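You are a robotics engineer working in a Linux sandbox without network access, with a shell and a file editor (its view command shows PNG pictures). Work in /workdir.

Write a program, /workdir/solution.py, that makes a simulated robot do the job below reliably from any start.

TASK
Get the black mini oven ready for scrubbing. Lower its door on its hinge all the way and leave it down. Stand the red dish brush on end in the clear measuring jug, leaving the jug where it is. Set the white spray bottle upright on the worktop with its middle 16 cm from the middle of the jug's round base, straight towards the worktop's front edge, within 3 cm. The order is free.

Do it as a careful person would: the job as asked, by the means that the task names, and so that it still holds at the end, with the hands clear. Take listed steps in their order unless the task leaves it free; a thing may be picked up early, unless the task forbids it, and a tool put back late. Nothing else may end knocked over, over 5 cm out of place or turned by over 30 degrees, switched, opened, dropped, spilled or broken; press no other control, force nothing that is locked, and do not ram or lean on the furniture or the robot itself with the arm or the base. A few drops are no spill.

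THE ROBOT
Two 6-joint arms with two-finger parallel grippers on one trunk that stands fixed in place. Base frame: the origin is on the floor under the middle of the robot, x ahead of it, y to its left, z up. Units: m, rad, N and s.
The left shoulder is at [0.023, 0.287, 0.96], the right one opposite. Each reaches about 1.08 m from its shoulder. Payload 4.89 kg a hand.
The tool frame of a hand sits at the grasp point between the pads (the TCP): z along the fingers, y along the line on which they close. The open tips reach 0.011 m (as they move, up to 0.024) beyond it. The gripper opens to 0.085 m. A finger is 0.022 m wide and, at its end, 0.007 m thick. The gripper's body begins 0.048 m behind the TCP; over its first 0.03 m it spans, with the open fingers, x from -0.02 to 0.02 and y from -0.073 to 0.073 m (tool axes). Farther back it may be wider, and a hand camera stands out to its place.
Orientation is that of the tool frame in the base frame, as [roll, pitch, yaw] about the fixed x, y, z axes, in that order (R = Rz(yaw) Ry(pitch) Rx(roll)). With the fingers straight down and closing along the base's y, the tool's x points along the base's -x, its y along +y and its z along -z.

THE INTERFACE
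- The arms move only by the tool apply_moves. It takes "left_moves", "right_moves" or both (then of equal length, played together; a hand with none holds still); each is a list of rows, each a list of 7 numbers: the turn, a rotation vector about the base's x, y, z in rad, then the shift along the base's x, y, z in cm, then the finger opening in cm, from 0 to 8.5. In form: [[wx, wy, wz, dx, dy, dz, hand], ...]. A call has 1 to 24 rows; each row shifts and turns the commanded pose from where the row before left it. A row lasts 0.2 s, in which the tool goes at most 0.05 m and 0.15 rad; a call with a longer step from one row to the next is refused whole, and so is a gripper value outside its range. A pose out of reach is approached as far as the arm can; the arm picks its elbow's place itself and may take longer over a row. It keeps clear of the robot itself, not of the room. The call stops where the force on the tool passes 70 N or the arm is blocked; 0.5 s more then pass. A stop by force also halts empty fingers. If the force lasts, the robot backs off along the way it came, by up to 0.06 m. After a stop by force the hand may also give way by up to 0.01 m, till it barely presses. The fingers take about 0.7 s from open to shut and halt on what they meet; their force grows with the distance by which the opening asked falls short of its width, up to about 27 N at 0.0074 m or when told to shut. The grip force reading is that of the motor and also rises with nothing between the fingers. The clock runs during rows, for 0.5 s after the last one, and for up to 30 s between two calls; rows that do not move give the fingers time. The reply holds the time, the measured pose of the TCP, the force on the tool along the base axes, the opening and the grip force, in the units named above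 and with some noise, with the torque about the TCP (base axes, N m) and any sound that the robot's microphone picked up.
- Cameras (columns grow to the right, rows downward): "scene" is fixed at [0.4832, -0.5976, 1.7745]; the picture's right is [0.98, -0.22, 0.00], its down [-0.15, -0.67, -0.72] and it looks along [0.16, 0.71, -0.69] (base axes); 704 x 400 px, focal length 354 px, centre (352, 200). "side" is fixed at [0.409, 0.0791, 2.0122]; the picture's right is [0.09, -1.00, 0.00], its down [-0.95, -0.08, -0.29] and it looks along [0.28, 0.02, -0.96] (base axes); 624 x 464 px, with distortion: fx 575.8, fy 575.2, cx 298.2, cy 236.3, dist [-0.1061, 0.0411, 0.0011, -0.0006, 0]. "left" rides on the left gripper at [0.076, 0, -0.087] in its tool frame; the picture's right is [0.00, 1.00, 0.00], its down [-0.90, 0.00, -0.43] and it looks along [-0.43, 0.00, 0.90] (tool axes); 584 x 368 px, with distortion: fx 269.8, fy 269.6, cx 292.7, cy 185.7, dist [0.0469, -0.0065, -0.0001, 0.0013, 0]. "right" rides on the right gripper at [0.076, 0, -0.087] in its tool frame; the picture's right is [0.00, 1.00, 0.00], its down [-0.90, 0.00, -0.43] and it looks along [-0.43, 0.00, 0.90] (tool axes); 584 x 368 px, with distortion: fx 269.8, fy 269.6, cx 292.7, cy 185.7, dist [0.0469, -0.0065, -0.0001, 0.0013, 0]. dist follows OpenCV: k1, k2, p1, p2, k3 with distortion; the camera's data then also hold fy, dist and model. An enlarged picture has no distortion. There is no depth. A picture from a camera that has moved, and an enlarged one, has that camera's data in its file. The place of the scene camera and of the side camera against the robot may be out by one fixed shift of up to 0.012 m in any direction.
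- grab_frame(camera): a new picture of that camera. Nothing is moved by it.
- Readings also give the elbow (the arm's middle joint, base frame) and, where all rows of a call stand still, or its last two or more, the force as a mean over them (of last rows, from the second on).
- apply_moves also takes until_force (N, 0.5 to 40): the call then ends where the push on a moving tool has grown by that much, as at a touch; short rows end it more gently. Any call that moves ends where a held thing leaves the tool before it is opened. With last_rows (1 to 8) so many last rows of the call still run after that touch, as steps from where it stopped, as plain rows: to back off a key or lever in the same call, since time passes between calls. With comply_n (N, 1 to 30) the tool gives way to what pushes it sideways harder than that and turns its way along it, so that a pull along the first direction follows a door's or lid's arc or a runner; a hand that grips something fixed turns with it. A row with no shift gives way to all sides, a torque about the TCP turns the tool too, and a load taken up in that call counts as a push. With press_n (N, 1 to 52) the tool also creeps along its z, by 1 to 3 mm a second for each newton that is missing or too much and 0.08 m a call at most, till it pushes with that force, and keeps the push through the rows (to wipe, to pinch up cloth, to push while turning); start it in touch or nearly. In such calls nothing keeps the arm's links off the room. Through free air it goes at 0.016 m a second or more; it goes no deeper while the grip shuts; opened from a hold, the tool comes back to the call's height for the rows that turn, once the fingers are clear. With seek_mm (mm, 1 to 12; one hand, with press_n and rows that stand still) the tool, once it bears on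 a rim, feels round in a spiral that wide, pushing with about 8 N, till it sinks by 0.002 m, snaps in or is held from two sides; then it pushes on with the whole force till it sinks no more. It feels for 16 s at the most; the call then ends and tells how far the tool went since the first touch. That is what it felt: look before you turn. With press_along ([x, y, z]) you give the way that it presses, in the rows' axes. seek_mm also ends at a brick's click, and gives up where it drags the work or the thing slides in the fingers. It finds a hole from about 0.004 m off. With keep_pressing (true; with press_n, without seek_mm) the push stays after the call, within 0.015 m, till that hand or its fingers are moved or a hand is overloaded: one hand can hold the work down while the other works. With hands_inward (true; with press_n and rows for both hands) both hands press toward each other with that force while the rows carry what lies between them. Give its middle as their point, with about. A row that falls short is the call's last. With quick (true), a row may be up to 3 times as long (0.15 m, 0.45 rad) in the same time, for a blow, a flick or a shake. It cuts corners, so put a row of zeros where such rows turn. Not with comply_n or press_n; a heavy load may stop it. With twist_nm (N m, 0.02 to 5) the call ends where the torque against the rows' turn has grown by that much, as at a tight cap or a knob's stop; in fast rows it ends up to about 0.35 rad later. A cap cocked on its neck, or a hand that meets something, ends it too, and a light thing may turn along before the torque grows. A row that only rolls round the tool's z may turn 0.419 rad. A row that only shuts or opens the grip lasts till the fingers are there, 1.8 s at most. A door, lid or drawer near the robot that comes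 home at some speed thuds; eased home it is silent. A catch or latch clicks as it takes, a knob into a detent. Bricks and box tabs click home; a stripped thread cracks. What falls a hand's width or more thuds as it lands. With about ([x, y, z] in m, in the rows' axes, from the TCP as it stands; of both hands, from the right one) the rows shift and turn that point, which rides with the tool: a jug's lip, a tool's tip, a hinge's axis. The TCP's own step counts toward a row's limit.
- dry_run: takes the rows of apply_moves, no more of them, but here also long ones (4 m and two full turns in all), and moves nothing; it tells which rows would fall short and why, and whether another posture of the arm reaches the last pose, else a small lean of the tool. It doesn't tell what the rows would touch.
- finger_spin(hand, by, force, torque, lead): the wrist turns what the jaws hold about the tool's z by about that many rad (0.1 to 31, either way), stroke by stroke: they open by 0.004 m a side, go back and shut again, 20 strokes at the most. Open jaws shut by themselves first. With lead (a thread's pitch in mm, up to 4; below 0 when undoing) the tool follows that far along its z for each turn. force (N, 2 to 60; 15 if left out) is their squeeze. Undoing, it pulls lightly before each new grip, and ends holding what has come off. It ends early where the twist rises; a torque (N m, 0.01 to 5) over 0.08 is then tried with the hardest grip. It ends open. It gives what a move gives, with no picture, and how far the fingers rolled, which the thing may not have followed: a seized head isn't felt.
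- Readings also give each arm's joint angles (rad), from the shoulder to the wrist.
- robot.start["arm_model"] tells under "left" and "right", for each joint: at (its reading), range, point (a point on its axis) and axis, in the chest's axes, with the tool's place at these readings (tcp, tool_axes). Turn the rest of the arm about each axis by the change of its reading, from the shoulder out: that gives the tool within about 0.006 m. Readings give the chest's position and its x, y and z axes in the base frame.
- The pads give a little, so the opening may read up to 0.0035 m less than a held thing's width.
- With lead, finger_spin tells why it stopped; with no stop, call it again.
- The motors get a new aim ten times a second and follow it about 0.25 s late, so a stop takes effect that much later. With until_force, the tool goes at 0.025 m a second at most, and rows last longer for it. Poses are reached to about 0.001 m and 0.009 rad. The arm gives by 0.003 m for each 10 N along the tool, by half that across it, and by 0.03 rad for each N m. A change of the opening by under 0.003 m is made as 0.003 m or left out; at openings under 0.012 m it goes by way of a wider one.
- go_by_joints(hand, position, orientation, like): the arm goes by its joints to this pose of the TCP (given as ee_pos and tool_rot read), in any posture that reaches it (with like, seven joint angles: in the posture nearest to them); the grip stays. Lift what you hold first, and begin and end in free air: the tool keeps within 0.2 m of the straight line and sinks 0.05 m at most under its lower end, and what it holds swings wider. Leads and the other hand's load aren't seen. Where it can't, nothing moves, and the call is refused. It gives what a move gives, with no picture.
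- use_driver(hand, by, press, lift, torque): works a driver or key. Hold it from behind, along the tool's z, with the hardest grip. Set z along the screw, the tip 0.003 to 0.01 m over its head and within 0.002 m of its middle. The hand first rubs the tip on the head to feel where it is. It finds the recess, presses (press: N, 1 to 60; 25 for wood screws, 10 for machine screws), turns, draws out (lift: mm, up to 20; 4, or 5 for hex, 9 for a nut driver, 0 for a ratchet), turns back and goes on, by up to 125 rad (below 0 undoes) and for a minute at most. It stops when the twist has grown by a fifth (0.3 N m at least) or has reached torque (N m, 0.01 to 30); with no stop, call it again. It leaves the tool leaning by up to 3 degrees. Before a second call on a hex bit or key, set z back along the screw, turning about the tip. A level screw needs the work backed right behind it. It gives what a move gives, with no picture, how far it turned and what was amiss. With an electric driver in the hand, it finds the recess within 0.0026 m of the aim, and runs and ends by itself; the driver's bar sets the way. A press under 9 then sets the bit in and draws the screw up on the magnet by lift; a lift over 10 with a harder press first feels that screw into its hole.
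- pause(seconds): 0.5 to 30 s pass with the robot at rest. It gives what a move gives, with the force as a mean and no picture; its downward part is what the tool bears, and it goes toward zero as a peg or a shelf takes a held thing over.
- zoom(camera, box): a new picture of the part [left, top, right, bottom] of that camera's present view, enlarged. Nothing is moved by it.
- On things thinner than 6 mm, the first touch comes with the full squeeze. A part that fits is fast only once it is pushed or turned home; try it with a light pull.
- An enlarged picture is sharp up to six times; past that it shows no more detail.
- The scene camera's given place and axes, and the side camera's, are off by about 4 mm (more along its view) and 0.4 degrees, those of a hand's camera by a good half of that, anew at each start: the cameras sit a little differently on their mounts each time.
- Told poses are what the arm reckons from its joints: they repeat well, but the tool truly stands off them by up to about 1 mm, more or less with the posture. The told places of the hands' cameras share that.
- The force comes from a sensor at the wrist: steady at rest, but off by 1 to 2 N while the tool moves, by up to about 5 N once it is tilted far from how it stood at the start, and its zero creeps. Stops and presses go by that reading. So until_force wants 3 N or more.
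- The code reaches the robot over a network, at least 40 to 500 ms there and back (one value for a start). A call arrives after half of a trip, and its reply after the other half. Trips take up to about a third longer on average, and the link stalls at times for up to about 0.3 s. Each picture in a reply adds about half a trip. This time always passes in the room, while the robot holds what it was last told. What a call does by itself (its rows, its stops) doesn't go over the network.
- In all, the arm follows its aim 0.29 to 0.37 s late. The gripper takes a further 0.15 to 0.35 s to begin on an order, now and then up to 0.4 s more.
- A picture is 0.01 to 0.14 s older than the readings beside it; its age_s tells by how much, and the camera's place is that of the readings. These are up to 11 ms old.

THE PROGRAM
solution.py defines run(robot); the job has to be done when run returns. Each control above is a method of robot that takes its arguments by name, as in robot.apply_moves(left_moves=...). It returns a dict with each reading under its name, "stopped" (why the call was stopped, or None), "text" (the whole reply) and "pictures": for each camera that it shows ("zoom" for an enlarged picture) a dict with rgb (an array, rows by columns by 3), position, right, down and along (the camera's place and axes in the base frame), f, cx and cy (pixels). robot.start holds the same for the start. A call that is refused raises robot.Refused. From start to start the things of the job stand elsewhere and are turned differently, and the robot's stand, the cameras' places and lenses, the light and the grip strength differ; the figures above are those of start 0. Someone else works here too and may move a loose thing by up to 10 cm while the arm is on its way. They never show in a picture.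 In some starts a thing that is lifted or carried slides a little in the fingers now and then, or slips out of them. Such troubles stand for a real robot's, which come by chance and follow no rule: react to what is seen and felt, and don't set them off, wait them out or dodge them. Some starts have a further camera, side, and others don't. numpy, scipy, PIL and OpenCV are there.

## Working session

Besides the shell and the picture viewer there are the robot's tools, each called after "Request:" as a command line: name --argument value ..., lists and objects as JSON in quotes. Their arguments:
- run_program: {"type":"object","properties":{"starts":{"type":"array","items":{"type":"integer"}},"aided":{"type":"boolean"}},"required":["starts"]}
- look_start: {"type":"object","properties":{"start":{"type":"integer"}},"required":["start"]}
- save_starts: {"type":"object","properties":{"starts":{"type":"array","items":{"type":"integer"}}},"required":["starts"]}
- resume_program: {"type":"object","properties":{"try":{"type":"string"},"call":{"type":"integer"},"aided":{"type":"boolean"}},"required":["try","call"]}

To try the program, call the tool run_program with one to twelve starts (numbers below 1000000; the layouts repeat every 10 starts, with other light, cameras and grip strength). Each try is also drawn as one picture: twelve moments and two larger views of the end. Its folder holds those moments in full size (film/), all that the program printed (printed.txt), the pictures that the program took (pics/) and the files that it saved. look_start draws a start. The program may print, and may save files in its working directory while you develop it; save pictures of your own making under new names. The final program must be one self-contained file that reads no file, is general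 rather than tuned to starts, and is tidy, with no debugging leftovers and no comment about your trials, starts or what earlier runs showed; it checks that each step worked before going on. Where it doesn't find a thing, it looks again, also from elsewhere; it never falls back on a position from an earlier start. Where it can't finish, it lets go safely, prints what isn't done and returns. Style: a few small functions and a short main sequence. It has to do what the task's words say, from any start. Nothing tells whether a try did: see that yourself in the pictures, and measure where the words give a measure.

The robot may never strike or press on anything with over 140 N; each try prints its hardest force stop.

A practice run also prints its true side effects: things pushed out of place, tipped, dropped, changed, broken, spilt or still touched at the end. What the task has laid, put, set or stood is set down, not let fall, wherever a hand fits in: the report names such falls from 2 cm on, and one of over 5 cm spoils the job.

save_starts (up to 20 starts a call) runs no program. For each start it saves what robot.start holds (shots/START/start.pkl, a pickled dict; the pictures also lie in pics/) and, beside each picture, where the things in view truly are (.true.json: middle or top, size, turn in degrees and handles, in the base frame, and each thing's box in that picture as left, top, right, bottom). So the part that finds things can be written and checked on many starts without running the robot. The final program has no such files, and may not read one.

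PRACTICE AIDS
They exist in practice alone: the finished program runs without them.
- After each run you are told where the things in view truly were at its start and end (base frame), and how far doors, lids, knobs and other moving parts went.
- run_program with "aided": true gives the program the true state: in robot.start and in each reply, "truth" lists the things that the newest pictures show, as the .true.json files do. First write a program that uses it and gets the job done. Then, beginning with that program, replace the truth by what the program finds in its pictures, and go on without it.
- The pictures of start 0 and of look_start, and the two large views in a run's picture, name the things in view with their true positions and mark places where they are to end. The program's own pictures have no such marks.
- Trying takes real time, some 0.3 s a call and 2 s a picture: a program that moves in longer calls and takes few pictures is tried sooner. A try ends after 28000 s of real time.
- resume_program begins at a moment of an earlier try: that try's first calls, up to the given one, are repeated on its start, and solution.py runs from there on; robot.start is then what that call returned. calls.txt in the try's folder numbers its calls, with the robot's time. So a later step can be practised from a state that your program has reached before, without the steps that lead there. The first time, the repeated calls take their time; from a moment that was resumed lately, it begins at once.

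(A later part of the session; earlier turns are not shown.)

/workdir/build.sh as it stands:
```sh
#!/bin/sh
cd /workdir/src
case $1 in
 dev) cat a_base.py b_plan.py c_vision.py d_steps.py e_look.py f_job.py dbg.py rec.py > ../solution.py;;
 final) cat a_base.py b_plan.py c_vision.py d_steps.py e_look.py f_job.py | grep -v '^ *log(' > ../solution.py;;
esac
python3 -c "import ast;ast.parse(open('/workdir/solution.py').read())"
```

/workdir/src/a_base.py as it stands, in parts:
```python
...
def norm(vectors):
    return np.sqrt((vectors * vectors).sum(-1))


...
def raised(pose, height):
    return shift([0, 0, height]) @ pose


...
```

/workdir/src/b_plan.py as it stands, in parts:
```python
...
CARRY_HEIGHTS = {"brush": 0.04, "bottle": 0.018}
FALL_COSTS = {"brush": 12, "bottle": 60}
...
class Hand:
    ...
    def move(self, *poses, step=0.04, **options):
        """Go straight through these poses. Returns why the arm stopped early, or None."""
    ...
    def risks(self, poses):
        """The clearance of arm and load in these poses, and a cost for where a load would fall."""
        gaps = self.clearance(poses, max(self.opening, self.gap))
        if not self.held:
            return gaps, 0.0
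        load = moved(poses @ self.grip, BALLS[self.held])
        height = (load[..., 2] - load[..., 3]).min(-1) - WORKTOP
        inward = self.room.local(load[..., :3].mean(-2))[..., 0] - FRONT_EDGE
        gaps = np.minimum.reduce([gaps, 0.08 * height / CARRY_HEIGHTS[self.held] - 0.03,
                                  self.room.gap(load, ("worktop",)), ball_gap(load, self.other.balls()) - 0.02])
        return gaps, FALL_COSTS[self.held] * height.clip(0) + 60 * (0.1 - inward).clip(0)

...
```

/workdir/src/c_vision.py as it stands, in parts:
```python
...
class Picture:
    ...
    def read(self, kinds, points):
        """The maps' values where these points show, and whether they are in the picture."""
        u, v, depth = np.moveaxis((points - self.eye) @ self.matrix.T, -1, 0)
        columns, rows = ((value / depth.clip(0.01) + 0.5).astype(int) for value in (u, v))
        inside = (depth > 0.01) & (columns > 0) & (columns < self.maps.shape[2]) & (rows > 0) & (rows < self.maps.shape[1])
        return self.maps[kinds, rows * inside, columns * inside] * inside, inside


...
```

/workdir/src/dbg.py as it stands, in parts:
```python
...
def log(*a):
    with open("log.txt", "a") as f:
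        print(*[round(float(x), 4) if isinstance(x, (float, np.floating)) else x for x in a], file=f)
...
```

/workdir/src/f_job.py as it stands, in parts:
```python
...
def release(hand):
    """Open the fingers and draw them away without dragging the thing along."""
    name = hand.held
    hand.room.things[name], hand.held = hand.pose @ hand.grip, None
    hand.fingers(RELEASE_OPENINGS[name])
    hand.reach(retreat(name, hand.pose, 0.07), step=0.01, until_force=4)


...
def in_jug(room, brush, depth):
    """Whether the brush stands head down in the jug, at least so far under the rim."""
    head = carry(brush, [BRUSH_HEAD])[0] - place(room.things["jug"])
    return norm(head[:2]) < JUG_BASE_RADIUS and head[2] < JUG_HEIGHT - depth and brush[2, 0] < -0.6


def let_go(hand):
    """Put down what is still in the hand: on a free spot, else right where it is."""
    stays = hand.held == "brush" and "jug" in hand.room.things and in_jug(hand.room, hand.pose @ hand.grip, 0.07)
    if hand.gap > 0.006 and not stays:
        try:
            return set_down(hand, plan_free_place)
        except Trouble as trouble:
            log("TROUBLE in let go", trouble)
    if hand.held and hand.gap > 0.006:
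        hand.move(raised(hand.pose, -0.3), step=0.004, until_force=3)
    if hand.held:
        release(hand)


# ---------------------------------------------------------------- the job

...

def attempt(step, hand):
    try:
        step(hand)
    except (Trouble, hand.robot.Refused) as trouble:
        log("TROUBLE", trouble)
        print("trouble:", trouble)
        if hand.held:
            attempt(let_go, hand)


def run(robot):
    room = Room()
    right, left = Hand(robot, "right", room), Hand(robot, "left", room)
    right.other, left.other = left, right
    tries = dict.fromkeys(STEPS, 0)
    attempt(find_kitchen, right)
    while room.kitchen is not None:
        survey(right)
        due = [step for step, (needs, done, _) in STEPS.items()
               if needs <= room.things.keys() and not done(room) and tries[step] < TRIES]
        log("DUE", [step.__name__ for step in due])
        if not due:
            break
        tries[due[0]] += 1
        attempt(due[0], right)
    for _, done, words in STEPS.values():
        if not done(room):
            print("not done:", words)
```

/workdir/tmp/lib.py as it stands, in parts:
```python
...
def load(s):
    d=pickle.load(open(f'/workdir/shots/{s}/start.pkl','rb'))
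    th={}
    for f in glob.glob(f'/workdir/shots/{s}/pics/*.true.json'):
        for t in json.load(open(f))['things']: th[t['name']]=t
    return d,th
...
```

```bash
cd /workdir && python3 - <<'E'
p='src/b_plan.py'; s=open(p).read()
s=s.replace('''return gaps, FALL_COSTS[self.held] * height.clip(0) + 60''','''return gaps, FALL_COSTS[self.held] * (height - CARRY_HEIGHTS[self.held]).clip(0) + 60''')
open(p,'w').write(s)
E
cat > tmp/mv.py <<'E'
import sys,glob,pickle,numpy as np
for run in sorted(glob.glob('/workdir/runs/'+sys.argv[1]+'_start*')):
    last={}; out=[]; names=set(); lastheld={}
    for f in sorted(glob.glob(run+'/d*.pkl')):
        d=pickle.load(open(f,'rb')); held=d['hands']['right']['held']
        for n in d.get('fresh',d['truth']):
            t=d['truth'][n]; c=t.get('centre',t.get('top')); names.add(n)
            if c is None: continue
            c=np.array(c); key={'dish brush':'brush','spray bottle':'bottle'}.get(n,n)
            if n in last and np.linalg.norm(c-last[n])>0.012 and held!=key and not lastheld.get(n):
                out.append(f"{f.split('/')[-1][:24]} {n} {np.round(c-last[n],3)}")
            last[n]=c; lastheld[n]=held==key
    print(run.split('/')[-1],out)
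print(names)
E
python3 tmp/mv.py '01[34]'; python3 tmp/mv.py '00[89]'
```

```text
013_start30 ['d013_left_anythingshifte mandarin [ 0.054 -0.031  0.   ]', 'd029_left_anythingshifte mandarin [-0.054 -0.031  0.   ]', 'd045_left_anythingshifte mandarin [0.    0.062 0.   ]', 'd053_left_anythingshifte spray bottle trigger [-0.004  0.001  0.017]', 'd056_left_anythingshifte spray bottle trigger [ 0.046 -0.007  0.073]', 'd058_left_anythingshifte spray bottle trigger [ 0.044 -0.008  0.069]', 'd060_left_anythingshifte spray bottle trigger [-0.131  0.004  0.015]', 'd062_left_anythingshifte spray bottle trigger [-0.132  0.003  0.015]', 'd064_left_anythingshifte spray bottle trigger [-0.044 -0.035 -0.084]', 'd066_left_anythingshifte spray bottle trigger [-0.046 -0.039 -0.087]', 'd069_right_survey.pkl spray bottle trigger [ 0.003 -0.001 -0.017]', 'd073_left_lookatdoor.pkl mini oven door [-0.12   0.    -0.105]']
013_start31 ['d054_left_anythingshifte spray bottle trigger [-0.005  0.     0.018]', 'd057_left_anythingshifte spray bottle trigger [-0.095  0.006 -0.001]', 'd059_left_anythingshifte spray bottle trigger [-0.097  0.005 -0.002]', 'd061_left_anythingshifte spray bottle trigger [-0.025 -0.082  0.002]', 'd063_left_anythingshifte spray bottle trigger [-0.027 -0.08   0.002]', 'd066_right_survey.pkl spray bottle trigger [ 0.007  0.001 -0.019]', 'd070_left_lookatdoor.pkl mini oven door [-0.12   0.    -0.105]']
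014_start32 ['d039_left_anythingshifte mandarin [ 0.054 -0.031  0.   ]', 'd049_left_anythingshifte mandarin [-0.054 -0.031  0.   ]', 'd052_left_anythingshifte mandarin [0.054 0.031 0.   ]', 'd074_left_anythingshifte mandarin [-0.054 -0.031  0.   ]', 'd076_left_anythingshifte mandarin [0.054 0.031 0.   ]', 'd093_left_anythingshifte mandarin [-0.054  0.031  0.   ]', 'd122_left_anythingshifte spray bottle trigger [0.001 0.003 0.016]', 'd125_left_anythingshifte spray bottle trigger [-0.081 -0.021  0.001]', 'd127_left_anythingshifte spray bottle trigger [-0.079 -0.021  0.   ]', 'd129_left_anythingshifte spray bottle trigger [-0.057 -0.121 -0.001]', 'd131_left_anythingshifte spray bottle trigger [ 0.003 -0.019  0.   ]', 'd134_right_survey.pkl spray bottle trigger [-0.01  -0.01  -0.016]', 'd138_left_lookatdoor.pkl mini oven door [-0.12   0.    -0.105]']
014_start33 ['d013_left_anythingshifte mandarin [ 0.054 -0.031  0.   ]', 'd023_left_anythingshifte mandarin [-0.054  0.031  0.   ]', 'd029_left_anythingshifte mandarin [ 0.    -0.062  0.   ]', 'd051_left_anythingshifte mandarin [0.    0.062 0.   ]', 'd053_left_anythingshifte mandarin [ 0.    -0.062  0.   ]', 'd059_left_closein.pkl mandarin [0.054 0.031 0.   ]', 'd061_left_anythingshifte spray bottle trigger [ 0.004 -0.002  0.018]', 'd061_left_anythingshifte mandarin [-0.054  0.031  0.   ]', 'd064_left_anythingshifte spray bottle trigger [-0.043  0.03   0.   ]', 'd066_left_anythingshifte spray bottle trigger [-0.146 -0.065  0.008]', 'd068_left_anythingshifte spray bottle trigger [-0.035 -0.071 -0.004]', 'd068_left_anythingshifte mandarin [ 0.054 -0.031  0.   ]', 'd072_left_anythingshifte spray bottle trigger [-0.036 -0.07  -0.003]', 'd075_right_survey.pkl spray bottle trigger [-0.002 -0.002 -0.019]', 'd080_left_lookatdoor.pkl mini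 oven door [-0.12   0.    -0.105]']
014_start34 ['d065_right_survey.pkl dish brush [0.007 0.014 0.   ]', 'd134_left_anythingshifte spray bottle trigger [ 0.003 -0.001  0.018]', 'd137_left_anythingshifte spray bottle trigger [-0.134 -0.055  0.039]', 'd139_left_anythingshifte spray bottle trigger [-0.116 -0.068  0.01 ]', 'd141_left_anythingshifte spray bottle trigger [ 0.055 -0.063 -0.049]', 'd144_right_survey.pkl spray bottle trigger [-0.003 -0.003 -0.018]', 'd148_left_lookatdoor.pkl mini oven door [-0.12   0.    -0.105]']
014_start35 ['d045_left_anythingshifte mandarin [ 0.054 -0.031  0.   ]', 'd047_left_anythingshifte mandarin [-0.054 -0.031  0.   ]', 'd055_left_anythingshifte spray bottle trigger [0.002 0.    0.018]', 'd058_left_anythingshifte spray bottle trigger [0.02  0.021 0.083]', 'd058_left_anythingshifte mandarin [0.    0.062 0.   ]', 'd060_left_anythingshifte spray bottle trigger [0.019 0.021 0.084]', 'd062_left_anythingshifte spray bottle trigger [-0.125 -0.002  0.   ]', 'd064_left_anythingshifte spray bottle trigger [-0.125 -0.002  0.001]', 'd066_left_anythingshifte spray bottle trigger [-0.03  -0.031 -0.083]', 'd068_left_anythingshifte spray bottle trigger [-0.029 -0.03  -0.085]', 'd071_right_survey.pkl spray bottle trigger [-0.002  0.    -0.018]', 'd075_left_lookatdoor.pkl mini oven door [-0.12   0.    -0.105]']
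014_start36 ['d049_left_anythingshifte spray bottle trigger [-0.001  0.002  0.018]', 'd053_left_anythingshifte spray bottle trigger [-0.071 -0.035  0.002]', 'd055_left_anythingshifte spray bottle trigger [-0.07  -0.06   0.009]', 'd057_left_anythingshifte spray bottle trigger [-0.072 -0.064  0.013]', 'd059_left_anythingshifte spray bottle trigger [ 0.013 -0.05  -0.026]', 'd059_left_anythingshifte mandarin [ 0.    -0.062  0.   ]', 'd062_right_survey.pkl spray bottle trigger [-0.013 -0.015 -0.016]', 'd066_left_lookatdoor.pkl mini oven door [-0.12   0.    -0.105]']
014_start37 ['d053_left_anythingshifte mandarin [ 0.054 -0.031  0.   ]', 'd074_left_anythingshifte mandarin [-0.054 -0.031  0.   ]', 'd078_left_anythingshifte mandarin [0.    0.062 0.   ]', 'd102_left_anythingshifte spray bottle trigger [0.001 0.    0.017]', 'd105_left_anythingshifte spray bottle trigger [-0.095 -0.042  0.001]', 'd107_left_anythingshifte spray bottle trigger [-0.093 -0.041  0.   ]', 'd109_left_anythingshifte spray bottle trigger [-0.028 -0.062  0.003]', 'd111_left_anythingshifte spray bottle trigger [ 0.018 -0.049 -0.002]', 'd111_left_anythingshifte mandarin [ 0.    -0.062  0.   ]', 'd114_right_survey.pkl spray bottle trigger [-0.001 -0.001 -0.018]', 'd118_left_lookatdoor.pkl mini oven door [-0.12   0.    -0.105]']
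014_start38 ['d024_left_anythingshifte mandarin [ 0.    -0.062  0.   ]', 'd026_left_anythingshifte mandarin [0.    0.062 0.   ]', 'd052_left_anythingshifte spray bottle trigger [0.001 0.    0.018]', 'd055_left_anythingshifte spray bottle trigger [-0.133 -0.059  0.03 ]', 'd057_left_anythingshifte spray bottle trigger [-0.129 -0.086  0.   ]', 'd059_left_anythingshifte spray bottle trigger [-0.007 -0.081 -0.029]', 'd062_right_survey.pkl spray bottle trigger [ 0.    -0.001 -0.019]', 'd066_left_lookatdoor.pkl mini oven door [-0.12   0.    -0.105]']
014_start39 ['d061_left_anythingshifte spray bottle trigger [-0.001  0.001  0.018]', 'd064_left_anythingshifte spray bottle trigger [-0.12  0.    0.  ]', 'd066_left_anythingshifte spray bottle trigger [-0.049 -0.093  0.001]', 'd068_left_anythingshifte spray bottle trigger [-0.051 -0.094  0.001]', 'd068_left_anythingshifte mandarin [ 0.054 -0.031  0.   ]', 'd073_right_survey.pkl spray bottle trigger [ 0.001  0.002 -0.018]', 'd077_left_lookatdoor.pkl mini oven door [-0.12   0.    -0.105]']
{'mini oven door', 'top right red kitchen unit drawer', 'spray bottle trigger', 'mandarin', 'right red kitchen unit worktop', 'mini oven cord', 'spray bottle', 'dish brush', 'mini oven timer dial', 'mini oven temperature dial', 'mortar', 'mini oven plug', 'jug', 'serving bowl', 'measuring jug'}
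008_start20 ['d011_left_heldbrush.pkl mandarin [-0.054 -0.031  0.   ]', 'd015_left_heldbrush.pkl mandarin [0.    0.062 0.   ]', 'd032_left_heldbottle.pkl spray bottle trigger [0.001 0.    0.04 ]', 'd034_left_heldbottle.pkl spray bottle trigger [ 0.035 -0.034  0.125]', 'd036_left_heldbottle.pkl spray bottle trigger [-0.116 -0.011  0.011]', 'd038_left_heldbottle.pkl spray bottle trigger [-0.116 -0.007  0.008]', 'd040_left_heldbottle.pkl spray bottle trigger [-0.034 -0.016 -0.073]', 'd042_left_heldbottle.pkl spray bottle trigger [-0.034 -0.017 -0.071]', 'd044_right_survey0.pkl spray bottle trigger [ 0.    -0.011 -0.04 ]', 'd048_right_survey0.pkl mini oven door [-0.12   0.    -0.105]']
008_start21 ['d011_left_heldbrush.pkl mandarin [0.    0.062 0.   ]', 'd013_left_heldbrush.pkl mandarin [ 0.    -0.062  0.   ]', 'd017_left_heldbrush.pkl mandarin [0.    0.062 0.   ]', 'd032_left_heldbottle.pkl spray bottle trigger [0.    0.001 0.04 ]', 'd034_left_heldbottle.pkl spray bottle trigger [-0.154  0.02   0.028]', 'd036_left_heldbottle.pkl spray bottle trigger [-0.044 -0.09  -0.015]', 'd038_left_heldbottle.pkl spray bottle trigger [-0.044 -0.089 -0.017]', 'd042_right_survey0.pkl spray bottle trigger [ 0.     0.002 -0.04 ]', 'd046_right_survey0.pkl mini oven door [-0.12   0.    -0.105]']
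008_start22 ['d034_left_heldbottle.pkl spray bottle trigger [0.001 0.    0.04 ]', 'd036_left_heldbottle.pkl spray bottle trigger [-0.129 -0.009 -0.004]', 'd038_left_heldbottle.pkl spray bottle trigger [-0.044 -0.082  0.007]', 'd040_left_heldbottle.pkl spray bottle trigger [-0.044 -0.082  0.005]', 'd044_right_survey0.pkl spray bottle trigger [ 0.    -0.001 -0.041]', 'd048_right_survey0.pkl mini oven door [-0.12   0.    -0.105]']
008_start23 ['d013_left_heldbrush.pkl mandarin [0.054 0.031 0.   ]', 'd015_left_heldbrush.pkl mandarin [-0.054 -0.031  0.   ]', 'd028_left_near.pkl mandarin [0.054 0.031 0.   ]', 'd030_left_heldbottle.pkl spray bottle trigger [0.004 0.    0.04 ]', 'd030_left_heldbottle.pkl mandarin [-0.054  0.031  0.   ]', 'd032_left_heldbottle.pkl spray bottle trigger [-0.13   0.004 -0.003]', 'd034_left_heldbottle.pkl spray bottle trigger [-0.061 -0.073  0.005]', 'd036_left_heldbottle.pkl spray bottle trigger [-0.062 -0.073  0.005]', 'd036_left_heldbottle.pkl mandarin [ 0.054 -0.031  0.   ]', 'd038_left_heldbottle.pkl spray bottle trigger [ 0.    -0.04  -0.006]', 'd040_right_survey0.pkl spray bottle trigger [-0.014 -0.015 -0.04 ]', 'd044_right_survey0.pkl mini oven door [-0.12   0.    -0.105]']
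008_start24 ['d051_left_heldbottle.pkl spray bottle trigger [0.003 0.004 0.02 ]', 'd053_left_heldbottle.pkl spray bottle trigger [-0.101 -0.033  0.013]', 'd055_left_heldbottle.pkl spray bottle trigger [-0.099 -0.033  0.014]', 'd057_left_heldbottle.pkl spray bottle trigger [-0.001 -0.072 -0.011]', 'd059_left_heldbottle.pkl spray bottle trigger [ 0.006 -0.046  0.001]', 'd067_left_heldbottle.pkl spray bottle trigger [-0.008 -0.011  0.005]', 'd075_left_heldbottle.pkl spray bottle trigger [-0.047  0.094  0.   ]', 'd077_left_heldbottle.pkl spray bottle trigger [-0.048  0.094 -0.001]', 'd079_left_heldbottle.pkl spray bottle trigger [-0.047  0.092  0.   ]', 'd083_left_heldbottle.pkl spray bottle trigger [-0.006 -0.108  0.003]', 'd085_left_heldbottle.pkl spray bottle trigger [ 0.003  0.104 -0.001]', 'd089_left_heldbottle.pkl spray bottle trigger [-0.006 -0.108  0.003]', 'd091_left_heldbottle.pkl spray bottle trigger [ 0.003  0.053 -0.001]', 'd093_left_heldbottle.pkl spray bottle trigger [ 0.003  0.056 -0.002]']
008_start25 ['d039_left_near.pkl mandarin [ 0.    -0.062  0.   ]', 'd043_left_heldbottle.pkl spray bottle trigger [0.001 0.002 0.041]', 'd045_left_heldbottle.pkl spray bottle trigger [ 0.014 -0.011  0.123]', 'd047_left_heldbottle.pkl spray bottle trigger [-0.115  0.004  0.008]', 'd049_left_heldbottle.pkl spray bottle trigger [-0.12   0.     0.001]', 'd051_left_heldbottle.pkl spray bottle trigger [-0.044 -0.008 -0.14 ]', 'd051_left_heldbottle.pkl mandarin [0.    0.062 0.   ]', 'd053_left_heldbottle.pkl spray bottle trigger [-0.007 -0.015  0.007]', 'd055_right_survey0.pkl spray bottle trigger [ 0.002  0.    -0.04 ]', 'd059_right_survey0.pkl mini oven door [-0.12   0.    -0.105]']
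008_start26 ['d015_left_heldbrush.pkl mandarin [ 0.054 -0.031  0.   ]', 'd019_left_heldbrush.pkl mandarin [-0.054  0.031  0.   ]', 'd025_left_heldbrush.pkl mandarin [ 0.    -0.062  0.   ]', 'd027_left_heldbrush.pkl jug [-0.087 -0.023  0.   ]', 'd027_left_heldbrush.pkl measuring jug [-0.078 -0.019 -0.001]', 'd029_left_heldbrush.pkl jug [-0.087 -0.069  0.   ]', 'd029_left_heldbrush.pkl measuring jug [-0.083 -0.066  0.   ]', 'd031_left_heldbrush.pkl jug [-0.02  -0.085  0.   ]', 'd031_left_heldbrush.pkl measuring jug [-0.017 -0.074  0.   ]', 'd033_left_heldbrush.pkl jug [ 0.065 -0.057  0.   ]', 'd033_left_heldbrush.pkl measuring jug [ 0.058 -0.047  0.001]', 'd066_left_heldbrush.pkl mandarin [0.    0.062 0.   ]', 'd070_left_heldbrush.pkl mandarin [ 0.    -0.062  0.   ]', 'd072_left_heldbrush.pkl mandarin [0.054 0.031 0.   ]', 'd081_left_heldbottle.pkl spray bottle trigger [0.002 0.001 0.04 ]', 'd083_left_heldbottle.pkl spray bottle trigger [-0.038 -0.071 -0.002]']
008_start27 ['d070_left_heldbottle.pkl spray bottle trigger [0.001 0.    0.04 ]', 'd072_left_heldbottle.pkl spray bottle trigger [-0.142 -0.04  -0.006]', 'd074_left_heldbottle.pkl spray bottle trigger [-0.046 -0.144  0.   ]', 'd076_left_heldbottle.pkl spray bottle trigger [-0.007 -0.01   0.006]', 'd076_left_heldbottle.pkl mandarin [ 0.    -0.062  0.   ]', 'd078_right_survey0.pkl spray bottle trigger [ 0.001  0.001 -0.04 ]', 'd082_right_survey0.pkl mini oven door [-0.12   0.    -0.105]']
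008_start28 ['d034_left_heldbottle.pkl spray bottle trigger [ 0.    -0.001  0.04 ]', 'd036_left_heldbottle.pkl spray bottle trigger [-0.116 -0.048  0.005]', 'd038_left_heldbottle.pkl spray bottle trigger [-0.076 -0.028 -0.01 ]', 'd040_left_heldbottle.pkl spray bottle trigger [-0.039 -0.072  0.002]', 'd042_left_heldbottle.pkl spray bottle trigger [-0.038 -0.073  0.003]', 'd044_right_survey0.pkl spray bottle trigger [ 0.    -0.004 -0.04 ]', 'd048_right_survey0.pkl mini oven door [-0.12   0.    -0.105]']
008_start29 ['d026_right_heldbrush.pkl mandarin [ 0.054 -0.031  0.   ]', 'd030_left_near.pkl mandarin [-0.054  0.031  0.   ]', 'd034_left_heldbottle.pkl spray bottle trigger [0.    0.001 0.04 ]', 'd036_left_heldbottle.pkl spray bottle trigger [-0.12  -0.001 -0.001]', 'd038_left_heldbottle.pkl spray bottle trigger [-0.05  -0.094  0.001]', 'd040_left_heldbottle.pkl spray bottle trigger [-0.048 -0.093 -0.001]', 'd040_left_heldbottle.pkl mandarin [ 0.054 -0.031  0.   ]', 'd044_right_survey0.pkl spray bottle trigger [-0.002  0.001 -0.041]', 'd048_right_survey0.pkl mini oven door [-0.12   0.    -0.105]']
009_start24 []
009_start25 []
009_start26 []
009_start27 []
set()
```

```bash
cd /workdir && python3 - <<'E'
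p='src/f_job.py'; s=open(p).read()
old=s[s.index('def let_go'):s.index('# ---------------------------------------------------------------- the job')]
new='''def attempt(step, hand, *arguments):
    """Do a step; if it does not work out, say so and go on."""
    try:
        step(hand, *arguments)
    except (Trouble, hand.robot.Refused) as trouble:
        log("TROUBLE", trouble)
        print(f"{step.__name__}: {trouble}")


def let_go(hand):
    """Put down what is still in the hand: on a free spot, else right where it is."""
    stays = hand.held == "brush" and "jug" in hand.room.things and in_jug(hand.room, hand.pose @ hand.grip, 0.07)
    if hand.held and hand.gap > 0.006 and not stays:
        attempt(set_down, hand, plan_free_place)
    if hand.held and hand.gap > 0.006:
        hand.move(raised(hand.pose, -0.3), step=0.004, until_force=3)
    if hand.held:
        release(hand)


'''
s=s.replace(old,new)
old=s[s.index('def attempt(step, hand):'):s.index('def run(robot)')]
s=s.replace(old,'')
s=s.replace('''        attempt(due[0], right)
''','''        attempt(due[0], right)
        attempt(let_go, right)
''')
open(p,'w').write(s)
E
./build.sh dev && tail -32 src/f_job.py
```

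```text
def door_done(room):
    return room.door > DOOR_DOWN - 4


# Each step: the things that it needs, how to tell that it is done, and what to say if it is not.
STEPS = {stand_brush: ({"brush", "jug"}, brush_done, "the brush does not stand in the jug"),
         place_bottle: ({"bottle", "jug"}, bottle_done, "the bottle does not stand in its place"),
         lower_door: (set(), door_done, "the oven's door is not down")}
TRIES = 10


def run(robot):
    room = Room()
    right, left = Hand(robot, "right", room), Hand(robot, "left", room)
    right.other, left.other = left, right
    tries = dict.fromkeys(STEPS, 0)
    attempt(find_kitchen, right)
    while room.kitchen is not None:
        survey(right)
        due = [step for step, (needs, done, _) in STEPS.items()
               if needs <= room.things.keys() and not done(room) and tries[step] < TRIES]
        log("DUE", [step.__name__ for step in due])
        if not due:
            break
        tries[due[0]] += 1
        attempt(due[0], right)
        attempt(let_go, right)
    for _, done, words in STEPS.values():
        if not done(room):
            print("not done:", words)
```

Request:
run_program --starts '[32,34,37,40,45,46]' --aided true

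```text
start 32: the program ran to its end; ended at 297 s after 179 calls; force stops 0; side effects: none; picture: runs/015_start32/film.png
truly, at the start (base frame, m): mini oven door middle [0.777, 0.309, 1.053], turned to -0.0 degrees (shut 0.0, open 88.0); dish brush middle [0.63, -0.013, 0.93], turned 36.0 degrees; jug top [0.884, -0.217, 0.914], turned -90.0 degrees; spray bottle middle [0.945, -0.037, 1.045], turned -90.0 degrees
truly, at the end (base frame, m): mini oven door middle [0.657, 0.309, 0.948], turned to 82.7 degrees (shut 0.0, open 88.0); dish brush middle [0.844, -0.204, 1.034], turned -8.0 degrees; jug top [0.884, -0.217, 0.914], turned -90.0 degrees; spray bottle middle [0.724, -0.221, 1.045], turned -88.0 degrees; right red kitchen unit worktop top [0.858, 0.272, 0.91], turned -90.0 degrees; spray bottle trigger middle [0.722, -0.184, 1.135], turned to -0.0 degrees (shut 0.0, open 20.0); mini oven temperature dial middle [0.763, 0.088, 1.102], turned to 0.0 degrees (shut 0.0, open 270.0); mini oven timer dial middle [0.763, 0.088, 1.004], turned to 0.0 degrees (shut 0.0, open 270.0)
truly, parts that move: mini oven door turns from 0 (shut) to 88 (open) degrees: -0 at the start, -0 to 82.7 on the way, 82.7 at the end; mini oven temperature dial turns from 0 (shut) to 270 (open) degrees: 0 at the start, 0 to 0 on the way, 0 at the end; mini oven timer dial turns from 0 (shut) to 270 (open) degrees: 0 at the start, 0 to 0 on the way, 0 at the end; spray bottle trigger turns from 0 (shut) to 20 (open) degrees: -0 at the start, -0 to -0 on the way, -0 at the end; top right red kitchen unit drawer slides from 0 (shut) to 475 (open) mm: 0 at the start, 0 to 0 on the way, 0 at the end; right red kitchen unit cupboard door turns from 0 (shut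) to 94 (open) degrees: 0 at the start, 0 to 0 on the way, 0 at the end
stand_brush: the brush slipped out

start 34: the program ran to its end; ended at 459 s after 273 calls; force stops 0; side effects: none; picture: runs/015_start34/film.png
truly, at the start (base frame, m): mini oven door middle [0.727, 0.359, 1.053], turned to -0.0 degrees (shut 0.0, open 88.0); dish brush middle [0.625, 0.151, 0.93], turned 147.0 degrees; jug top [0.889, -0.156, 0.914], turned -90.0 degrees; spray bottle middle [0.919, 0.036, 1.045], turned -90.0 degrees; mini oven temperature dial middle [0.713, 0.139, 1.102], turned to 0.0 degrees (shut 0.0, open 270.0)
truly, at the end (base frame, m): mini oven door middle [0.607, 0.359, 0.948], turned to 82.7 degrees (shut 0.0, open 88.0); dish brush middle [0.873, -0.183, 1.023], turned 41.0 degrees; jug top [0.889, -0.156, 0.914], turned -90.0 degrees; spray bottle middle [0.722, -0.152, 1.045], turned -91.0 degrees; right red kitchen unit worktop top [0.808, 0.323, 0.91], turned -90.0 degrees; spray bottle trigger middle [0.723, -0.116, 1.135], turned to -0.0 degrees (shut 0.0, open 20.0); mini oven temperature dial middle [0.713, 0.139, 1.102], turned to 0.0 degrees (shut 0.0, open 270.0); mini oven timer dial middle [0.713, 0.139, 1.004], turned to 0.0 degrees (shut 0.0, open 270.0)
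truly, parts that move: mini oven door turns from 0 (shut) to 88 (open) degrees: -0 at the start, -0 to 82.7 on the way, 82.7 at the end; mini oven temperature dial turns from 0 (shut) to 270 (open) degrees: 0 at the start, 0 to 0 on the way, 0 at the end; mini oven timer dial turns from 0 (shut) to 270 (open) degrees: 0 at the start, 0 to 0 on the way, 0 at the end; spray bottle trigger turns from 0 (shut) to 20 (open) degrees: -0 at the start, -0 to -0 on the way, -0 at the end; right red kitchen unit cupboard door turns from 0 (shut) to 94 (open) degrees: 0 at the start, 0 to 0 on the way, 0 at the end; top right red kitchen unit drawer slides from 0 (shut) to 475 (open) mm: 0 at the start, 0 to 0 on the way, 0 at the end
stand_brush: the brush slipped out
stand_brush: the brush slipped out

start 37: the program ran to its end; ended at 226 s after 144 calls; force stops 0; side effects: none; picture: runs/015_start37/film.png
truly, at the start (base frame, m): mini oven door middle [0.777, 0.359, 1.053], turned to -0.0 degrees (shut 0.0, open 88.0); dish brush middle [0.722, -0.176, 0.93], turned -117.0 degrees; jug top [0.934, -0.178, 0.914], turned -90.0 degrees; spray bottle middle [0.97, 0.019, 1.045], turned -90.0 degrees
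truly, at the end (base frame, m): mini oven door middle [0.657, 0.359, 0.948], turned to 82.7 degrees (shut 0.0, open 88.0); dish brush middle [0.918, -0.205, 1.023], turned 35.0 degrees; jug top [0.934, -0.179, 0.914], turned -90.0 degrees; spray bottle middle [0.768, -0.181, 1.045], turned -89.0 degrees; right red kitchen unit worktop top [0.858, 0.323, 0.91], turned -90.0 degrees; spray bottle trigger middle [0.767, -0.144, 1.135], turned to -0.0 degrees (shut 0.0, open 20.0); mini oven temperature dial middle [0.763, 0.139, 1.102], turned to 0.0 degrees (shut 0.0, open 270.0); mini oven timer dial middle [0.763, 0.139, 1.004], turned to 0.0 degrees (shut 0.0, open 270.0)
truly, parts that move: mini oven door turns from 0 (shut) to 88 (open) degrees: -0 at the start, -0 to 82.7 on the way, 82.7 at the end; mini oven temperature dial turns from 0 (shut) to 270 (open) degrees: 0 at the start, 0 to 0 on the way, 0 at the end; mini oven timer dial turns from 0 (shut) to 270 (open) degrees: 0 at the start, 0 to 0 on the way, 0 at the end; spray bottle trigger turns from 0 (shut) to 20 (open) degrees: -0 at the start, -0 to -0 on the way, -0 at the end; top right red kitchen unit drawer slides from 0 (shut) to 475 (open) mm: 0 at the start, 0 to 0 on the way, 0 at the end; second right red kitchen unit drawer slides from 0 (shut) to 475 (open) mm: 0 at the start, 0 to 0 on the way, 0 at the end; right red kitchen unit cupboard door turns from 0 (shut) to 94 (open) degrees: 0 at the start, 0 to 0 on the way, 0 at the end

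start 40: the program ran to its end; ended at 389 s after 196 calls; force stops 0; side effects: none; picture: runs/015_start40/film.png
truly, at the start (base frame, m): mini oven door middle [0.727, 0.309, 1.053], turned to -0.0 degrees (shut 0.0, open 88.0); dish brush middle [0.591, -0.17, 0.93], turned 103.0 degrees; jug top [0.757, -0.135, 0.914], turned -90.0 degrees; spray bottle middle [0.859, -0.048, 1.045], turned -90.0 degrees
truly, at the end (base frame, m): mini oven door middle [0.607, 0.309, 0.948], turned to 82.7 degrees (shut 0.0, open 88.0); dish brush middle [0.731, -0.127, 1.023], turned -10.0 degrees; jug top [0.757, -0.135, 0.914], turned -90.0 degrees; spray bottle middle [0.59, 0.019, 1.045], turned -177.0 degrees; right red kitchen unit worktop top [0.808, 0.272, 0.91], turned -90.0 degrees; spray bottle trigger middle [0.626, 0.021, 1.135], turned to -0.0 degrees (shut 0.0, open 20.0); mini oven temperature dial middle [0.713, 0.088, 1.102], turned to 0.0 degrees (shut 0.0, open 270.0); measuring jug middle [0.757, -0.15, 0.982], turned -90.0 degrees; mini oven timer dial middle [0.713, 0.088, 1.004], turned to 0.0 degrees (shut 0.0, open 270.0)
truly, parts that move: mini oven door turns from 0 (shut) to 88 (open) degrees: -0 at the start, -0 to 82.7 on the way, 82.7 at the end; mini oven temperature dial turns from 0 (shut) to 270 (open) degrees: 0 at the start, 0 to 0 on the way, 0 at the end; spray bottle trigger turns from 0 (shut) to 20 (open) degrees: -0 at the start, -0 to -0 on the way, -0 at the end; mini oven timer dial turns from 0 (shut) to 270 (open) degrees: 0 at the start, 0 to 0 on the way, 0 at the end; top right red kitchen unit drawer slides from 0 (shut) to 475 (open) mm: 0 at the start, 0 to 0 on the way, 0 at the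 end; second right red kitchen unit drawer slides from 0 (shut) to 475 (open) mm: 0 at the start, 0 to 0 on the way, 0 at the end; right red kitchen unit cupboard door turns from 0 (shut) to 94 (open) degrees: 0 at the start, 0 to 0 on the way, 0 at the end
place_bottle: there is no clear way for the right arm
place_bottle: there is no room to take the bottle
place_bottle: there is no room to take the bottle
place_bottle: there is no room to take the bottle
place_bottle: there is no room to take the bottle
not done: the bottle does not stand in its place

start 45: the program ran to its end; ended at 295 s after 178 calls; force stops 0; side effects: none; picture: runs/015_start45/film.png
truly, at the start (base frame, m): mini oven door middle [0.727, 0.359, 1.053], turned to -0.0 degrees (shut 0.0, open 88.0); dish brush middle [0.681, -0.042, 0.93], turned -167.0 degrees; jug top [0.808, -0.187, 0.914], turned -90.0 degrees; spray bottle middle [0.925, -0.158, 1.045], turned -90.0 degrees; mini oven temperature dial middle [0.713, 0.138, 1.102], turned to 0.0 degrees (shut 0.0, open 270.0)
truly, at the end (base frame, m): mini oven door middle [0.608, 0.359, 0.955], turned to 79.2 degrees (shut 0.0, open 88.0); dish brush middle [0.792, -0.215, 1.023], turned 41.0 degrees; jug top [0.808, -0.187, 0.914], turned -90.0 degrees; spray bottle middle [0.647, -0.195, 1.045], turned -103.0 degrees; right red kitchen unit worktop top [0.808, 0.322, 0.91], turned -90.0 degrees; spray bottle trigger middle [0.655, -0.159, 1.135], turned to -0.0 degrees (shut 0.0, open 20.0); mini oven temperature dial middle [0.713, 0.138, 1.102], turned to 0.0 degrees (shut 0.0, open 270.0); mini oven timer dial middle [0.713, 0.138, 1.004], turned to 0.0 degrees (shut 0.0, open 270.0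); measuring jug middle [0.808, -0.202, 0.982], turned -90.0 degrees
truly, parts that move: mini oven door turns from 0 (shut) to 88 (open) degrees: -0 at the start, -0 to 79.2 on the way, 79.2 at the end; mini oven temperature dial turns from 0 (shut) to 270 (open) degrees: 0 at the start, 0 to 0 on the way, 0 at the end; mini oven timer dial turns from 0 (shut) to 270 (open) degrees: 0 at the start, 0 to 0 on the way, 0 at the end; spray bottle trigger turns from 0 (shut) to 20 (open) degrees: -0 at the start, -0 to -0 on the way, -0 at the end; top right red kitchen unit drawer slides from 0 (shut) to 475 (open) mm: 0 at the start, 0 to 0 on the way, 0 at the end; right red kitchen unit cupboard door turns from 0 (shut) to 94 (open) degrees: 0 at the start, 0 to 0 on the way, 0 at the end
stand_brush: the brush slipped out

start 46: the program ran to its end; ended at 220 s after 138 calls; force stops 0; side effects: none; picture: runs/015_start46/film.png
truly, at the start (base frame, m): mini oven door middle [0.777, 0.409, 1.053], turned to -0.0 degrees (shut 0.0, open 88.0); dish brush middle [0.756, -0.118, 0.93], turned -126.0 degrees; jug top [0.933, -0.128, 0.914], turned -90.0 degrees; spray bottle middle [0.976, 0.085, 1.045], turned -90.0 degrees
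truly, at the end (base frame, m): mini oven door middle [0.657, 0.409, 0.948], turned to 82.7 degrees (shut 0.0, open 88.0); dish brush middle [0.913, -0.146, 1.023], turned 41.0 degrees; jug top [0.933, -0.128, 0.914], turned -90.0 degrees; spray bottle middle [0.774, -0.126, 1.045], turned -90.0 degrees; right red kitchen unit worktop top [0.858, 0.372, 0.91], turned -90.0 degrees; spray bottle trigger middle [0.774, -0.09, 1.135], turned to -0.0 degrees (shut 0.0, open 20.0); mini oven temperature dial middle [0.763, 0.188, 1.102], turned to 0.0 degrees (shut 0.0, open 270.0); mini oven timer dial middle [0.763, 0.188, 1.004], turned to 0.0 degrees (shut 0.0, open 270.0)
truly, parts that move: mini oven door turns from 0 (shut) to 88 (open) degrees: -0 at the start, -0 to 82.7 on the way, 82.7 at the end; mini oven temperature dial turns from 0 (shut) to 270 (open) degrees: 0 at the start, 0 to 0 on the way, 0 at the end; mini oven timer dial turns from 0 (shut) to 270 (open) degrees: 0 at the start, 0 to 0 on the way, 0 at the end; spray bottle trigger turns from 0 (shut) to 20 (open) degrees: -0 at the start, -0 to -0 on the way, -0 at the end; top right red kitchen unit drawer slides from 0 (shut) to 475 (open) mm: 0 at the start, 0 to 0 on the way, 0 at the end; second right red kitchen unit drawer slides from 0 (shut) to 475 (open) mm: 0 at the start, 0 to 0 on the way, 0 at the end; right red kitchen unit cupboard door turns from 0 (shut) to 94 (open) degrees: 0 at the start, 0 to 0 on the way, 0 at the end
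```

```bash
cd /workdir && grep -v "truth\|  still\|^post" runs/015_start40/log.txt | cut -c1-190 | awk '/bottle grip/{f=1} f' | head -60
```

```text
bottle grip 0.0 20.0 0.0 0.0434 0.0083
move right [ 0.609 -0.283  1.266] gap 0.0464 F [0.8 0.4 0.5] None 
move right [ 0.696 -0.234  1.223] gap 0.0464 F [ 1.6  0.9 -0.3] None 
move right [ 0.785 -0.188  1.18 ] gap 0.0464 F [2.5 1.8 0.4] None 
move right [ 0.871 -0.142  1.139] gap 0.0464 F [2.3 2.8 0.4] None 
  near bottle 0.698 0.0144 [ 0.858 -0.05   0.91 ] 88.7459 change 0.012
move right [ 0.857 -0.095  1.121] gap 0.0464 F [2.9 2.6 0.2] None 
  near bottle 0.8044 0.0148 [ 0.86  -0.053  0.91 ] 86.5782 change 0.005
move right [ 0.859 -0.058  1.107] gap 0.0464 F [2.8 2.7 0.2] None 
move right [ 0.859 -0.058  1.107] gap 0.03 F [2.  2.2 0.1] None 
move right [ 0.86  -0.058  1.125] gap 0.03 F [ 2.7  2.3 -8.3] None 
  held bottle False share 0.756 0.7775 at [ 0.858 -0.048  0.928] 1.8437
  jug still 0.8051
set down [ 0.598 -0.136  0.91 ] 86.4807 0.04
route right gap -0.05 cost 9.0014 [ 0.86  -0.058  1.125  0.851 -0.015  1.117  0.676 -0.014  1.126  0.597 -0.141  1.125]
TROUBLE there is no clear way for the right arm
  held bottle False share 0.7708 0.7961 at [ 0.857 -0.048  0.928] 1.4452
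  jug still 0.8008
set down [0.585 0.068 0.91 ] 59.9008 0.069
route right gap 0.0116 cost 1.7811 [ 0.86  -0.058  1.125  0.871 -0.019  1.122  0.605  0.002  1.132  0.581  0.063  1.125]
move right [ 0.865 -0.038  1.124] gap 0.03 F [ 2.7  2.4 -8.2] None 
  held bottle False share 0.7962 0.8134 at [ 0.868 -0.031  0.927] 0.8848
move right [ 0.871 -0.019  1.121] gap 0.03 F [ 2.   1.2 -8.8] None 
  held bottle False share 0.73 0.7529 at [ 0.877 -0.012  0.925] 1.3609
move right [ 0.738 -0.008  1.127] gap 0.03 F [ 2.   1.8 -8.5] None 
  held bottle False share 0.82 0.8491 at [ 0.744 -0.005  0.931] 0.117
move right [0.605 0.002 1.132] gap 0.03 F [ 2.1  1.6 -8.5] None 
  search brush [ 0.638 -0.107  1.015] yaw -21.1854 up 0.321 share 0.5829 found 0.0043 [-0.412 -0.23  -0.553  1.     0.929  0.868]
  held bottle False share 0.8006 0.8245 at [0.607 0.005 0.937] 0.9626
  jug still 0.4193
move left [0.542 0.163 1.419] gap 0.0852 F [ 0.3 -0.4  0.7] None 
move left [0.438 0.162 1.333] gap 0.0852 F [ 1.6 -0.5  1.3] None 
  search jug [ 0.756 -0.134  0.91 ] -87.0 0.5178 0.7259
set down [0.585 0.018 0.91 ] -0.0992 0.0274
route right gap 0.0267 cost 0.1731 [0.605 0.002 1.132 0.607 0.018 1.133 0.598 0.022 1.132 0.579 0.019 1.125]
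move right [0.607 0.018 1.133] gap 0.03 F [ 1.7  2.1 -9. ] None 
  held bottle False share 0.7802 0.8089 at [0.61  0.022 0.938] 0.9866
move right [0.598 0.022 1.132] gap 0.03 F [ 1.3  1.5 -8.7] None 
  held bottle False share 0.7205 0.7544 at [0.603 0.023 0.936] 0.6266
move right [0.579 0.019 1.126] gap 0.03 F [ 1.8  1.7 -8.4] None 
  search brush [ 1.094 -0.354  0.93 ] yaw -30.3505 up 1.0 share -0.0679 found -0.0004 [ 1.711  1.     8.647  7.915 11.675  4.392]
  held bottle False share 0.7217 0.7777 at [0.584 0.02  0.93 ] 0.2735
  jug still 0.4732
move left [0.544 0.162 1.418] gap 0.0852 F [ 0.5 -0.3  1.1] None 
move left [0.437 0.162 1.333] gap 0.0852 F [ 1.4 -0.2  1.3] None 
  search jug [ 0.75  -0.133  0.91 ] -87.0 0.573 0.5483
set down [0.585 0.018 0.91 ] -0.0992 0.0274
move right [0.579 0.019 1.107] gap 0.03 F [ 0.6  1.5 -4.4] stopped in row 7 (right hand): the force on the tool changed by as much as was asked; the commanded pose now l 
floor [-0. -0. -0.]
move right [0.579 0.019 1.107] gap 0.0607 F [ 1.1  1.7 -0.8] None 
move right [0.509 0.019 1.107] gap 0.0607 F [ 1.4  2.  -0.6] None 
route right gap 0.0355 cost 0.423 [ 0.509  0.019  1.107  0.477 -0.059  1.152  0.537 -0.075  1.272  0.528 -0.084  1.303]
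move right [ 0.477 -0.059  1.152] gap 0.0607 F [ 0.8  1.5 -1. ] None 
move right [ 0.537 -0.074  1.272] gap 0.0607 F [ 0.   0.3 -0.2] None 
move right [ 0.528 -0.083  1.302] gap 0.0604 F [ 0.6  0.1 -0.1] None 
move right [ 0.528 -0.083  1.302] gap 0.0852 F [ 0.8 -0.1 -0.1] None 
move right [ 0.521 -0.328  1.308] gap 0.0852 F [0.6 0.2 0.1] None 
  search bottle [0.589 0.018 0.91 ] yaw 4.3684 up 1.0 share 0.1019 found 0.0025 [ 1.    -5.499  0.241  0.513 -0.512 -0.018]
  search brush [ 0.731 -0.128  1.025] yaw -5.4825 up -0.0221 share 0.521 found 0.0064 [-0.051 -0.944  0.997  0.989  1.     0.633]
  search jug [ 0.76  -0.137  0.91 ] -93.0 0.7412 0.8433
```

```bash
cd /workdir && grep -v "truth\|  still\|^post" runs/015_start45/log.txt | cut -c1-190 | awk '/search door/{f=1} f' | head -30; grep "search oven" runs/015_start45/log.txt; for r in runs/01[345]_*; do echo $r $(grep -A14 "door plan" $r/log.txt | grep "gap 0.01[0-9]* F" | tail -4 | cut -c6-70 | tr '\n' '|'); done | cut -c1-300
```

```text
  search door 0.0 0.7468 0.3329
door plan right [-0.07 10.   90.  ] 0.0128
move right [0.608 0.272 1.212] gap 0.04 F [-2.  -1.2 -1.4] None 
move right [0.673 0.286 1.153] gap 0.04 F [-2.1 -0.4 -1.2] None 
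move right [0.675 0.286 1.155] gap 0.0116 F [2.8 1.9 2.9] None 
move right [0.675 0.286 1.155] gap 0.0184 F [-1.9 -0.4 -1.4] None 
move right [0.497 0.288 0.969] gap 0.0184 F [-2.4 -1.  -3.1] None 
move right [0.495 0.287 0.957] gap 0.0184 F [-2.7 -0.9 -3.2] None 
move right [0.495 0.287 0.935] gap 0.018 F [-2.8 -0.9 -0.9] stopped in row 9 (right hand): the force on the tool changed by as much as was asked; the commanded pose now l 
move right [0.466 0.286 0.934] gap 0.0184 F [-2. -1. -3.] None 
move right [0.45  0.284 0.935] gap 0.0184 F [-1.7 -0.9 -3.2] None 
route left gap 0.012 cost 0.4165 [0.424 0.722 1.306 0.393 0.726 1.305 0.33  0.719 1.299 0.302 0.734 1.311]
move left [0.393 0.727 1.304] gap 0.0853 F [-1.3  0.2  0.9] None 
move left [0.331 0.719 1.3  ] gap 0.0853 F [-1.6  0.   0.5] None 
move left [0.301 0.733 1.311] gap 0.0853 F [-1.3 -0.3  0.1] None 
  search door 79.5 0.7621 0.3403
route right gap 0.0176 cost 0.9886 [ 0.45   0.284  0.935  0.379  0.244  0.976  0.538 -0.044  1.292  0.528 -0.036  1.303]
move right [0.379 0.244 0.976] gap 0.0184 F [-2.7 -0.5 -3.1] None 
move right [ 0.539 -0.044  1.291] gap 0.0184 F [-2.2 -0.6 -1.6] None 
move right [ 0.529 -0.036  1.303] gap 0.0184 F [-0.3 -0.9 -0.4] None 
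move right [ 0.529 -0.036  1.303] gap 0.0853 F [-0.6 -0.5 -0.5] None 
move left [0.436 0.21  1.334] gap 0.0853 F [-1.   0.9  0.8] None 
move right [ 0.523 -0.28   1.308] gap 0.0853 F [-0.6  0.3 -0.1] None 
  search bottle [ 0.641 -0.198  0.91 ] yaw 76.7334 up 1.0 share 0.7544 found 0.0212 [ 1.     0.558  0.075 -0.011  0.113  0.149]
  search brush [ 0.789 -0.217  1.02 ] yaw 45.6375 up -0.2492 share 0.5793 found 0.0062 [-0.799 -0.486  0.668  1.     0.666 -0.129]
  search jug [ 0.805 -0.189  0.91 ] -87.0 0.6627 0.665
DUE []
  search oven [0.722 0.317 0.   ] -0.2163 0.6242
  search oven [0.724 0.316 0.   ] 0.1949 0.723
runs/013_start30 right [0.497 0.276 0.956] gap 0.0184 F [0.7 0.1 1.7] None |right [0.497 0.276 0.935] gap 0.0184 F [-0.4 0. 1.4] stopped i|right [0.467 0.276 0.935] gap 0.0184 F [1.3 0.4 1.7] None |right [0.452 0.274 0.935] gap 0.0184 F [1.3 0.3 1.5] None |
runs/013_start31 left [0.511 0.276 0.935] gap 0.0184 F [-0.9 0.1 -1.9] None |left [0.496 0.273 0.935] gap 0.0184 F [-1.1 0.5 -1.8] None |left [0.412 0.244 1.104] gap 0.0184 F [-1.3 0.4 -2.1] None |left [0.429 0.364 1.194] gap 0.0184 F [-1.7 0.5 -1.7] None |
runs/014_start32 left [0.501 0.241 0.935] gap 0.0185 F [ 0.6 0.4 -0.5] None |left [0.483 0.243 0.957] gap 0.0185 F [ 0.3 0.4 -0.3] None |left [0.497 0.621 1.283] gap 0.0185 F [ 1.1 0.7 -0.7] None |left [0.478 0.674 1.305] gap 0.0185 F [ 1.1 -0.2 0.4] None |
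runs/014_start33 left [0.549 0.308 0.936] gap 0.0184 F [-1.3 4.1 3.1] None |left [0.505 0.292 1.009] gap 0.0184 F [-1.3 3.7 2.7] None |left [0.554 0.596 1.284] gap 0.0184 F [0.2 0.8 1.2] None |left [0.525 0.673 1.304] gap 0.0184 F [0.8 0.3 0.6] None |
runs/014_start34 right [0.498 0.29 0.956] gap 0.0185 F [-3.5 1.9 -0.8] None |right [0.498 0.289 0.935] gap 0.0179 F [-4. 1.8 2.1] stopped i|right [0.468 0.288 0.934] gap 0.0185 F [-2.8 2. 0.4] None |right [0.453 0.285 0.935] gap 0.0185 F [-2.4 2.1 0.6] None |
runs/014_start35 right [0.501 0.285 0.96 ] gap 0.0185 F [-0.6 -2.1 -0.8] None |right [0.499 0.285 0.935] gap 0.0179 F [ 0. -2.3 -0.2] stopped i|right [0.469 0.285 0.934] gap 0.0179 F [ 0. -2.3 -1.9] None |right [0.455 0.282 0.935] gap 0.0179 F [ 0.3 -2.3 -0.7] None |
runs/014_start36 left [0.504 0.336 0.935] gap 0.0179 F [ 1.9 -1. -0.7] None |left [0.436 0.351 1.13 ] gap 0.0179 F [ 1. -1. -0.1] None |left [0.456 0.615 1.26 ] gap 0.0179 F [ 0.7 -0.6 -0.3] None |left [0.48 0.779 1.304] gap 0.0179 F [ 0.8 -0.4 -0.9] None |
runs/014_start37 left [0.503 0.287 0.936] gap 0.018 F [-1.3 0.4 2.8] None |left [0.452 0.268 1.013] gap 0.018 F [-0.4 0.4 1.7] None |left [0.452 0.653 1.274] gap 0.018 F [-0.9 -1.3 1.3] None |left [0.478 0.724 1.304] gap 0.018 F [ 0.1 -0.5 1.2] None |
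runs/014_start38 right [0.395 0.287 0.957] gap 0.0185 F [ 2.4 1.9 -0.4] None |right [0.395 0.288 0.936] gap 0.0179 F [2.7 2.5 1. ] stopped in r|right [0.365 0.288 0.936] gap 0.0179 F [ 2.8 2. -0.1] None |right [0.351 0.282 0.936] gap 0.0185 F [ 2.6 1.9 -0.2] None |
runs/014_start39 left [0.55 0.26 0.935] gap 0.0184 F [0. 1.7 1.7] None |left [0.487 0.244 1.018] gap 0.0184 F [-0.3 1.7 1.1] None |left [0.552 0.601 1.278] gap 0.0184 F [-0.3 0.5 -0.3] None |left [0.528 0.624 1.305] gap 0.0184 F [ 0.8 0.3 -0.2] None |
runs/015_start32 left [0.501 0.241 0.935] gap 0.0185 F [ 0.5 0.4 -0.5] None |left [0.482 0.249 0.988] gap 0.0185 F [ 0.3 0.3 -0.6] None |left [0.515 0.601 1.283] gap 0.0185 F [ 1.4 0.6 -0.7] None |left [0.478 0.676 1.304] gap 0.0185 F [ 1.2 -0.6 0.2] None |
runs/015_start34 right [0.497 0.29 0.955] gap 0.0185 F [-3.3 1.7 -0.5] None |right [0.498 0.29 0.935] gap 0.0179 F [-3.6 2.2 1.7] stopped i|right [0.468 0.291 0.935] gap 0.0185 F [-3. 2.3 0.1] None |right [0.453 0.287 0.935] gap 0.0185 F [-2.8 1.9 0.5] None |
runs/015_start37 left [0.5 0.286 0.936] gap 0.0184 F [-0.7 -0.1 2.8] None |left [0.447 0.283 1.062] gap 0.018 F [-1.3 -0.3 3.1] None |left [0.523 0.62 1.25 ] gap 0.0184 F [-0.9 -1.2 1.5] None |left [0.475 0.725 1.304] gap 0.018 F [ 0.4 -1.3 0.6] None |
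runs/015_start40 right [0.498 0.274 0.958] gap 0.0184 F [ 1.9 1.6 -1. ] None |right [0.497 0.274 0.934] gap 0.0184 F [1.6 2.3 0.3] stopped in r|right [0.466 0.274 0.935] gap 0.0184 F [ 2.4 2. -0.8] None |right [0.452 0.272 0.934] gap 0.0184 F [ 2. 1.9 -1. ] None |
runs/015_start45 right [0.495 0.287 0.957] gap 0.0184 F [-2.7 -0.9 -3.2] None |right [0.495 0.287 0.935] gap 0.018 F [-2.8 -0.9 -0.9] stopped in|right [0.466 0.286 0.934] gap 0.0184 F [-2. -1. -3.] None |right [0.45 0.284 0.935] gap 0.0184 F [-1.7 -0.9 -3.2] None |
runs/015_start46 left [0.502 0.335 0.935] gap 0.0184 F [0.6 1.4 3.3] None |left [0.448 0.317 1.054] gap 0.0184 F [1.1 1.4 3.1] None |left [0.637 0.545 1.131] gap 0.0184 F [-0.7 0.6 0.2] None |left [0.478 0.777 1.306] gap 0.0184 F [-1.2 0.5 0. ] None |
```

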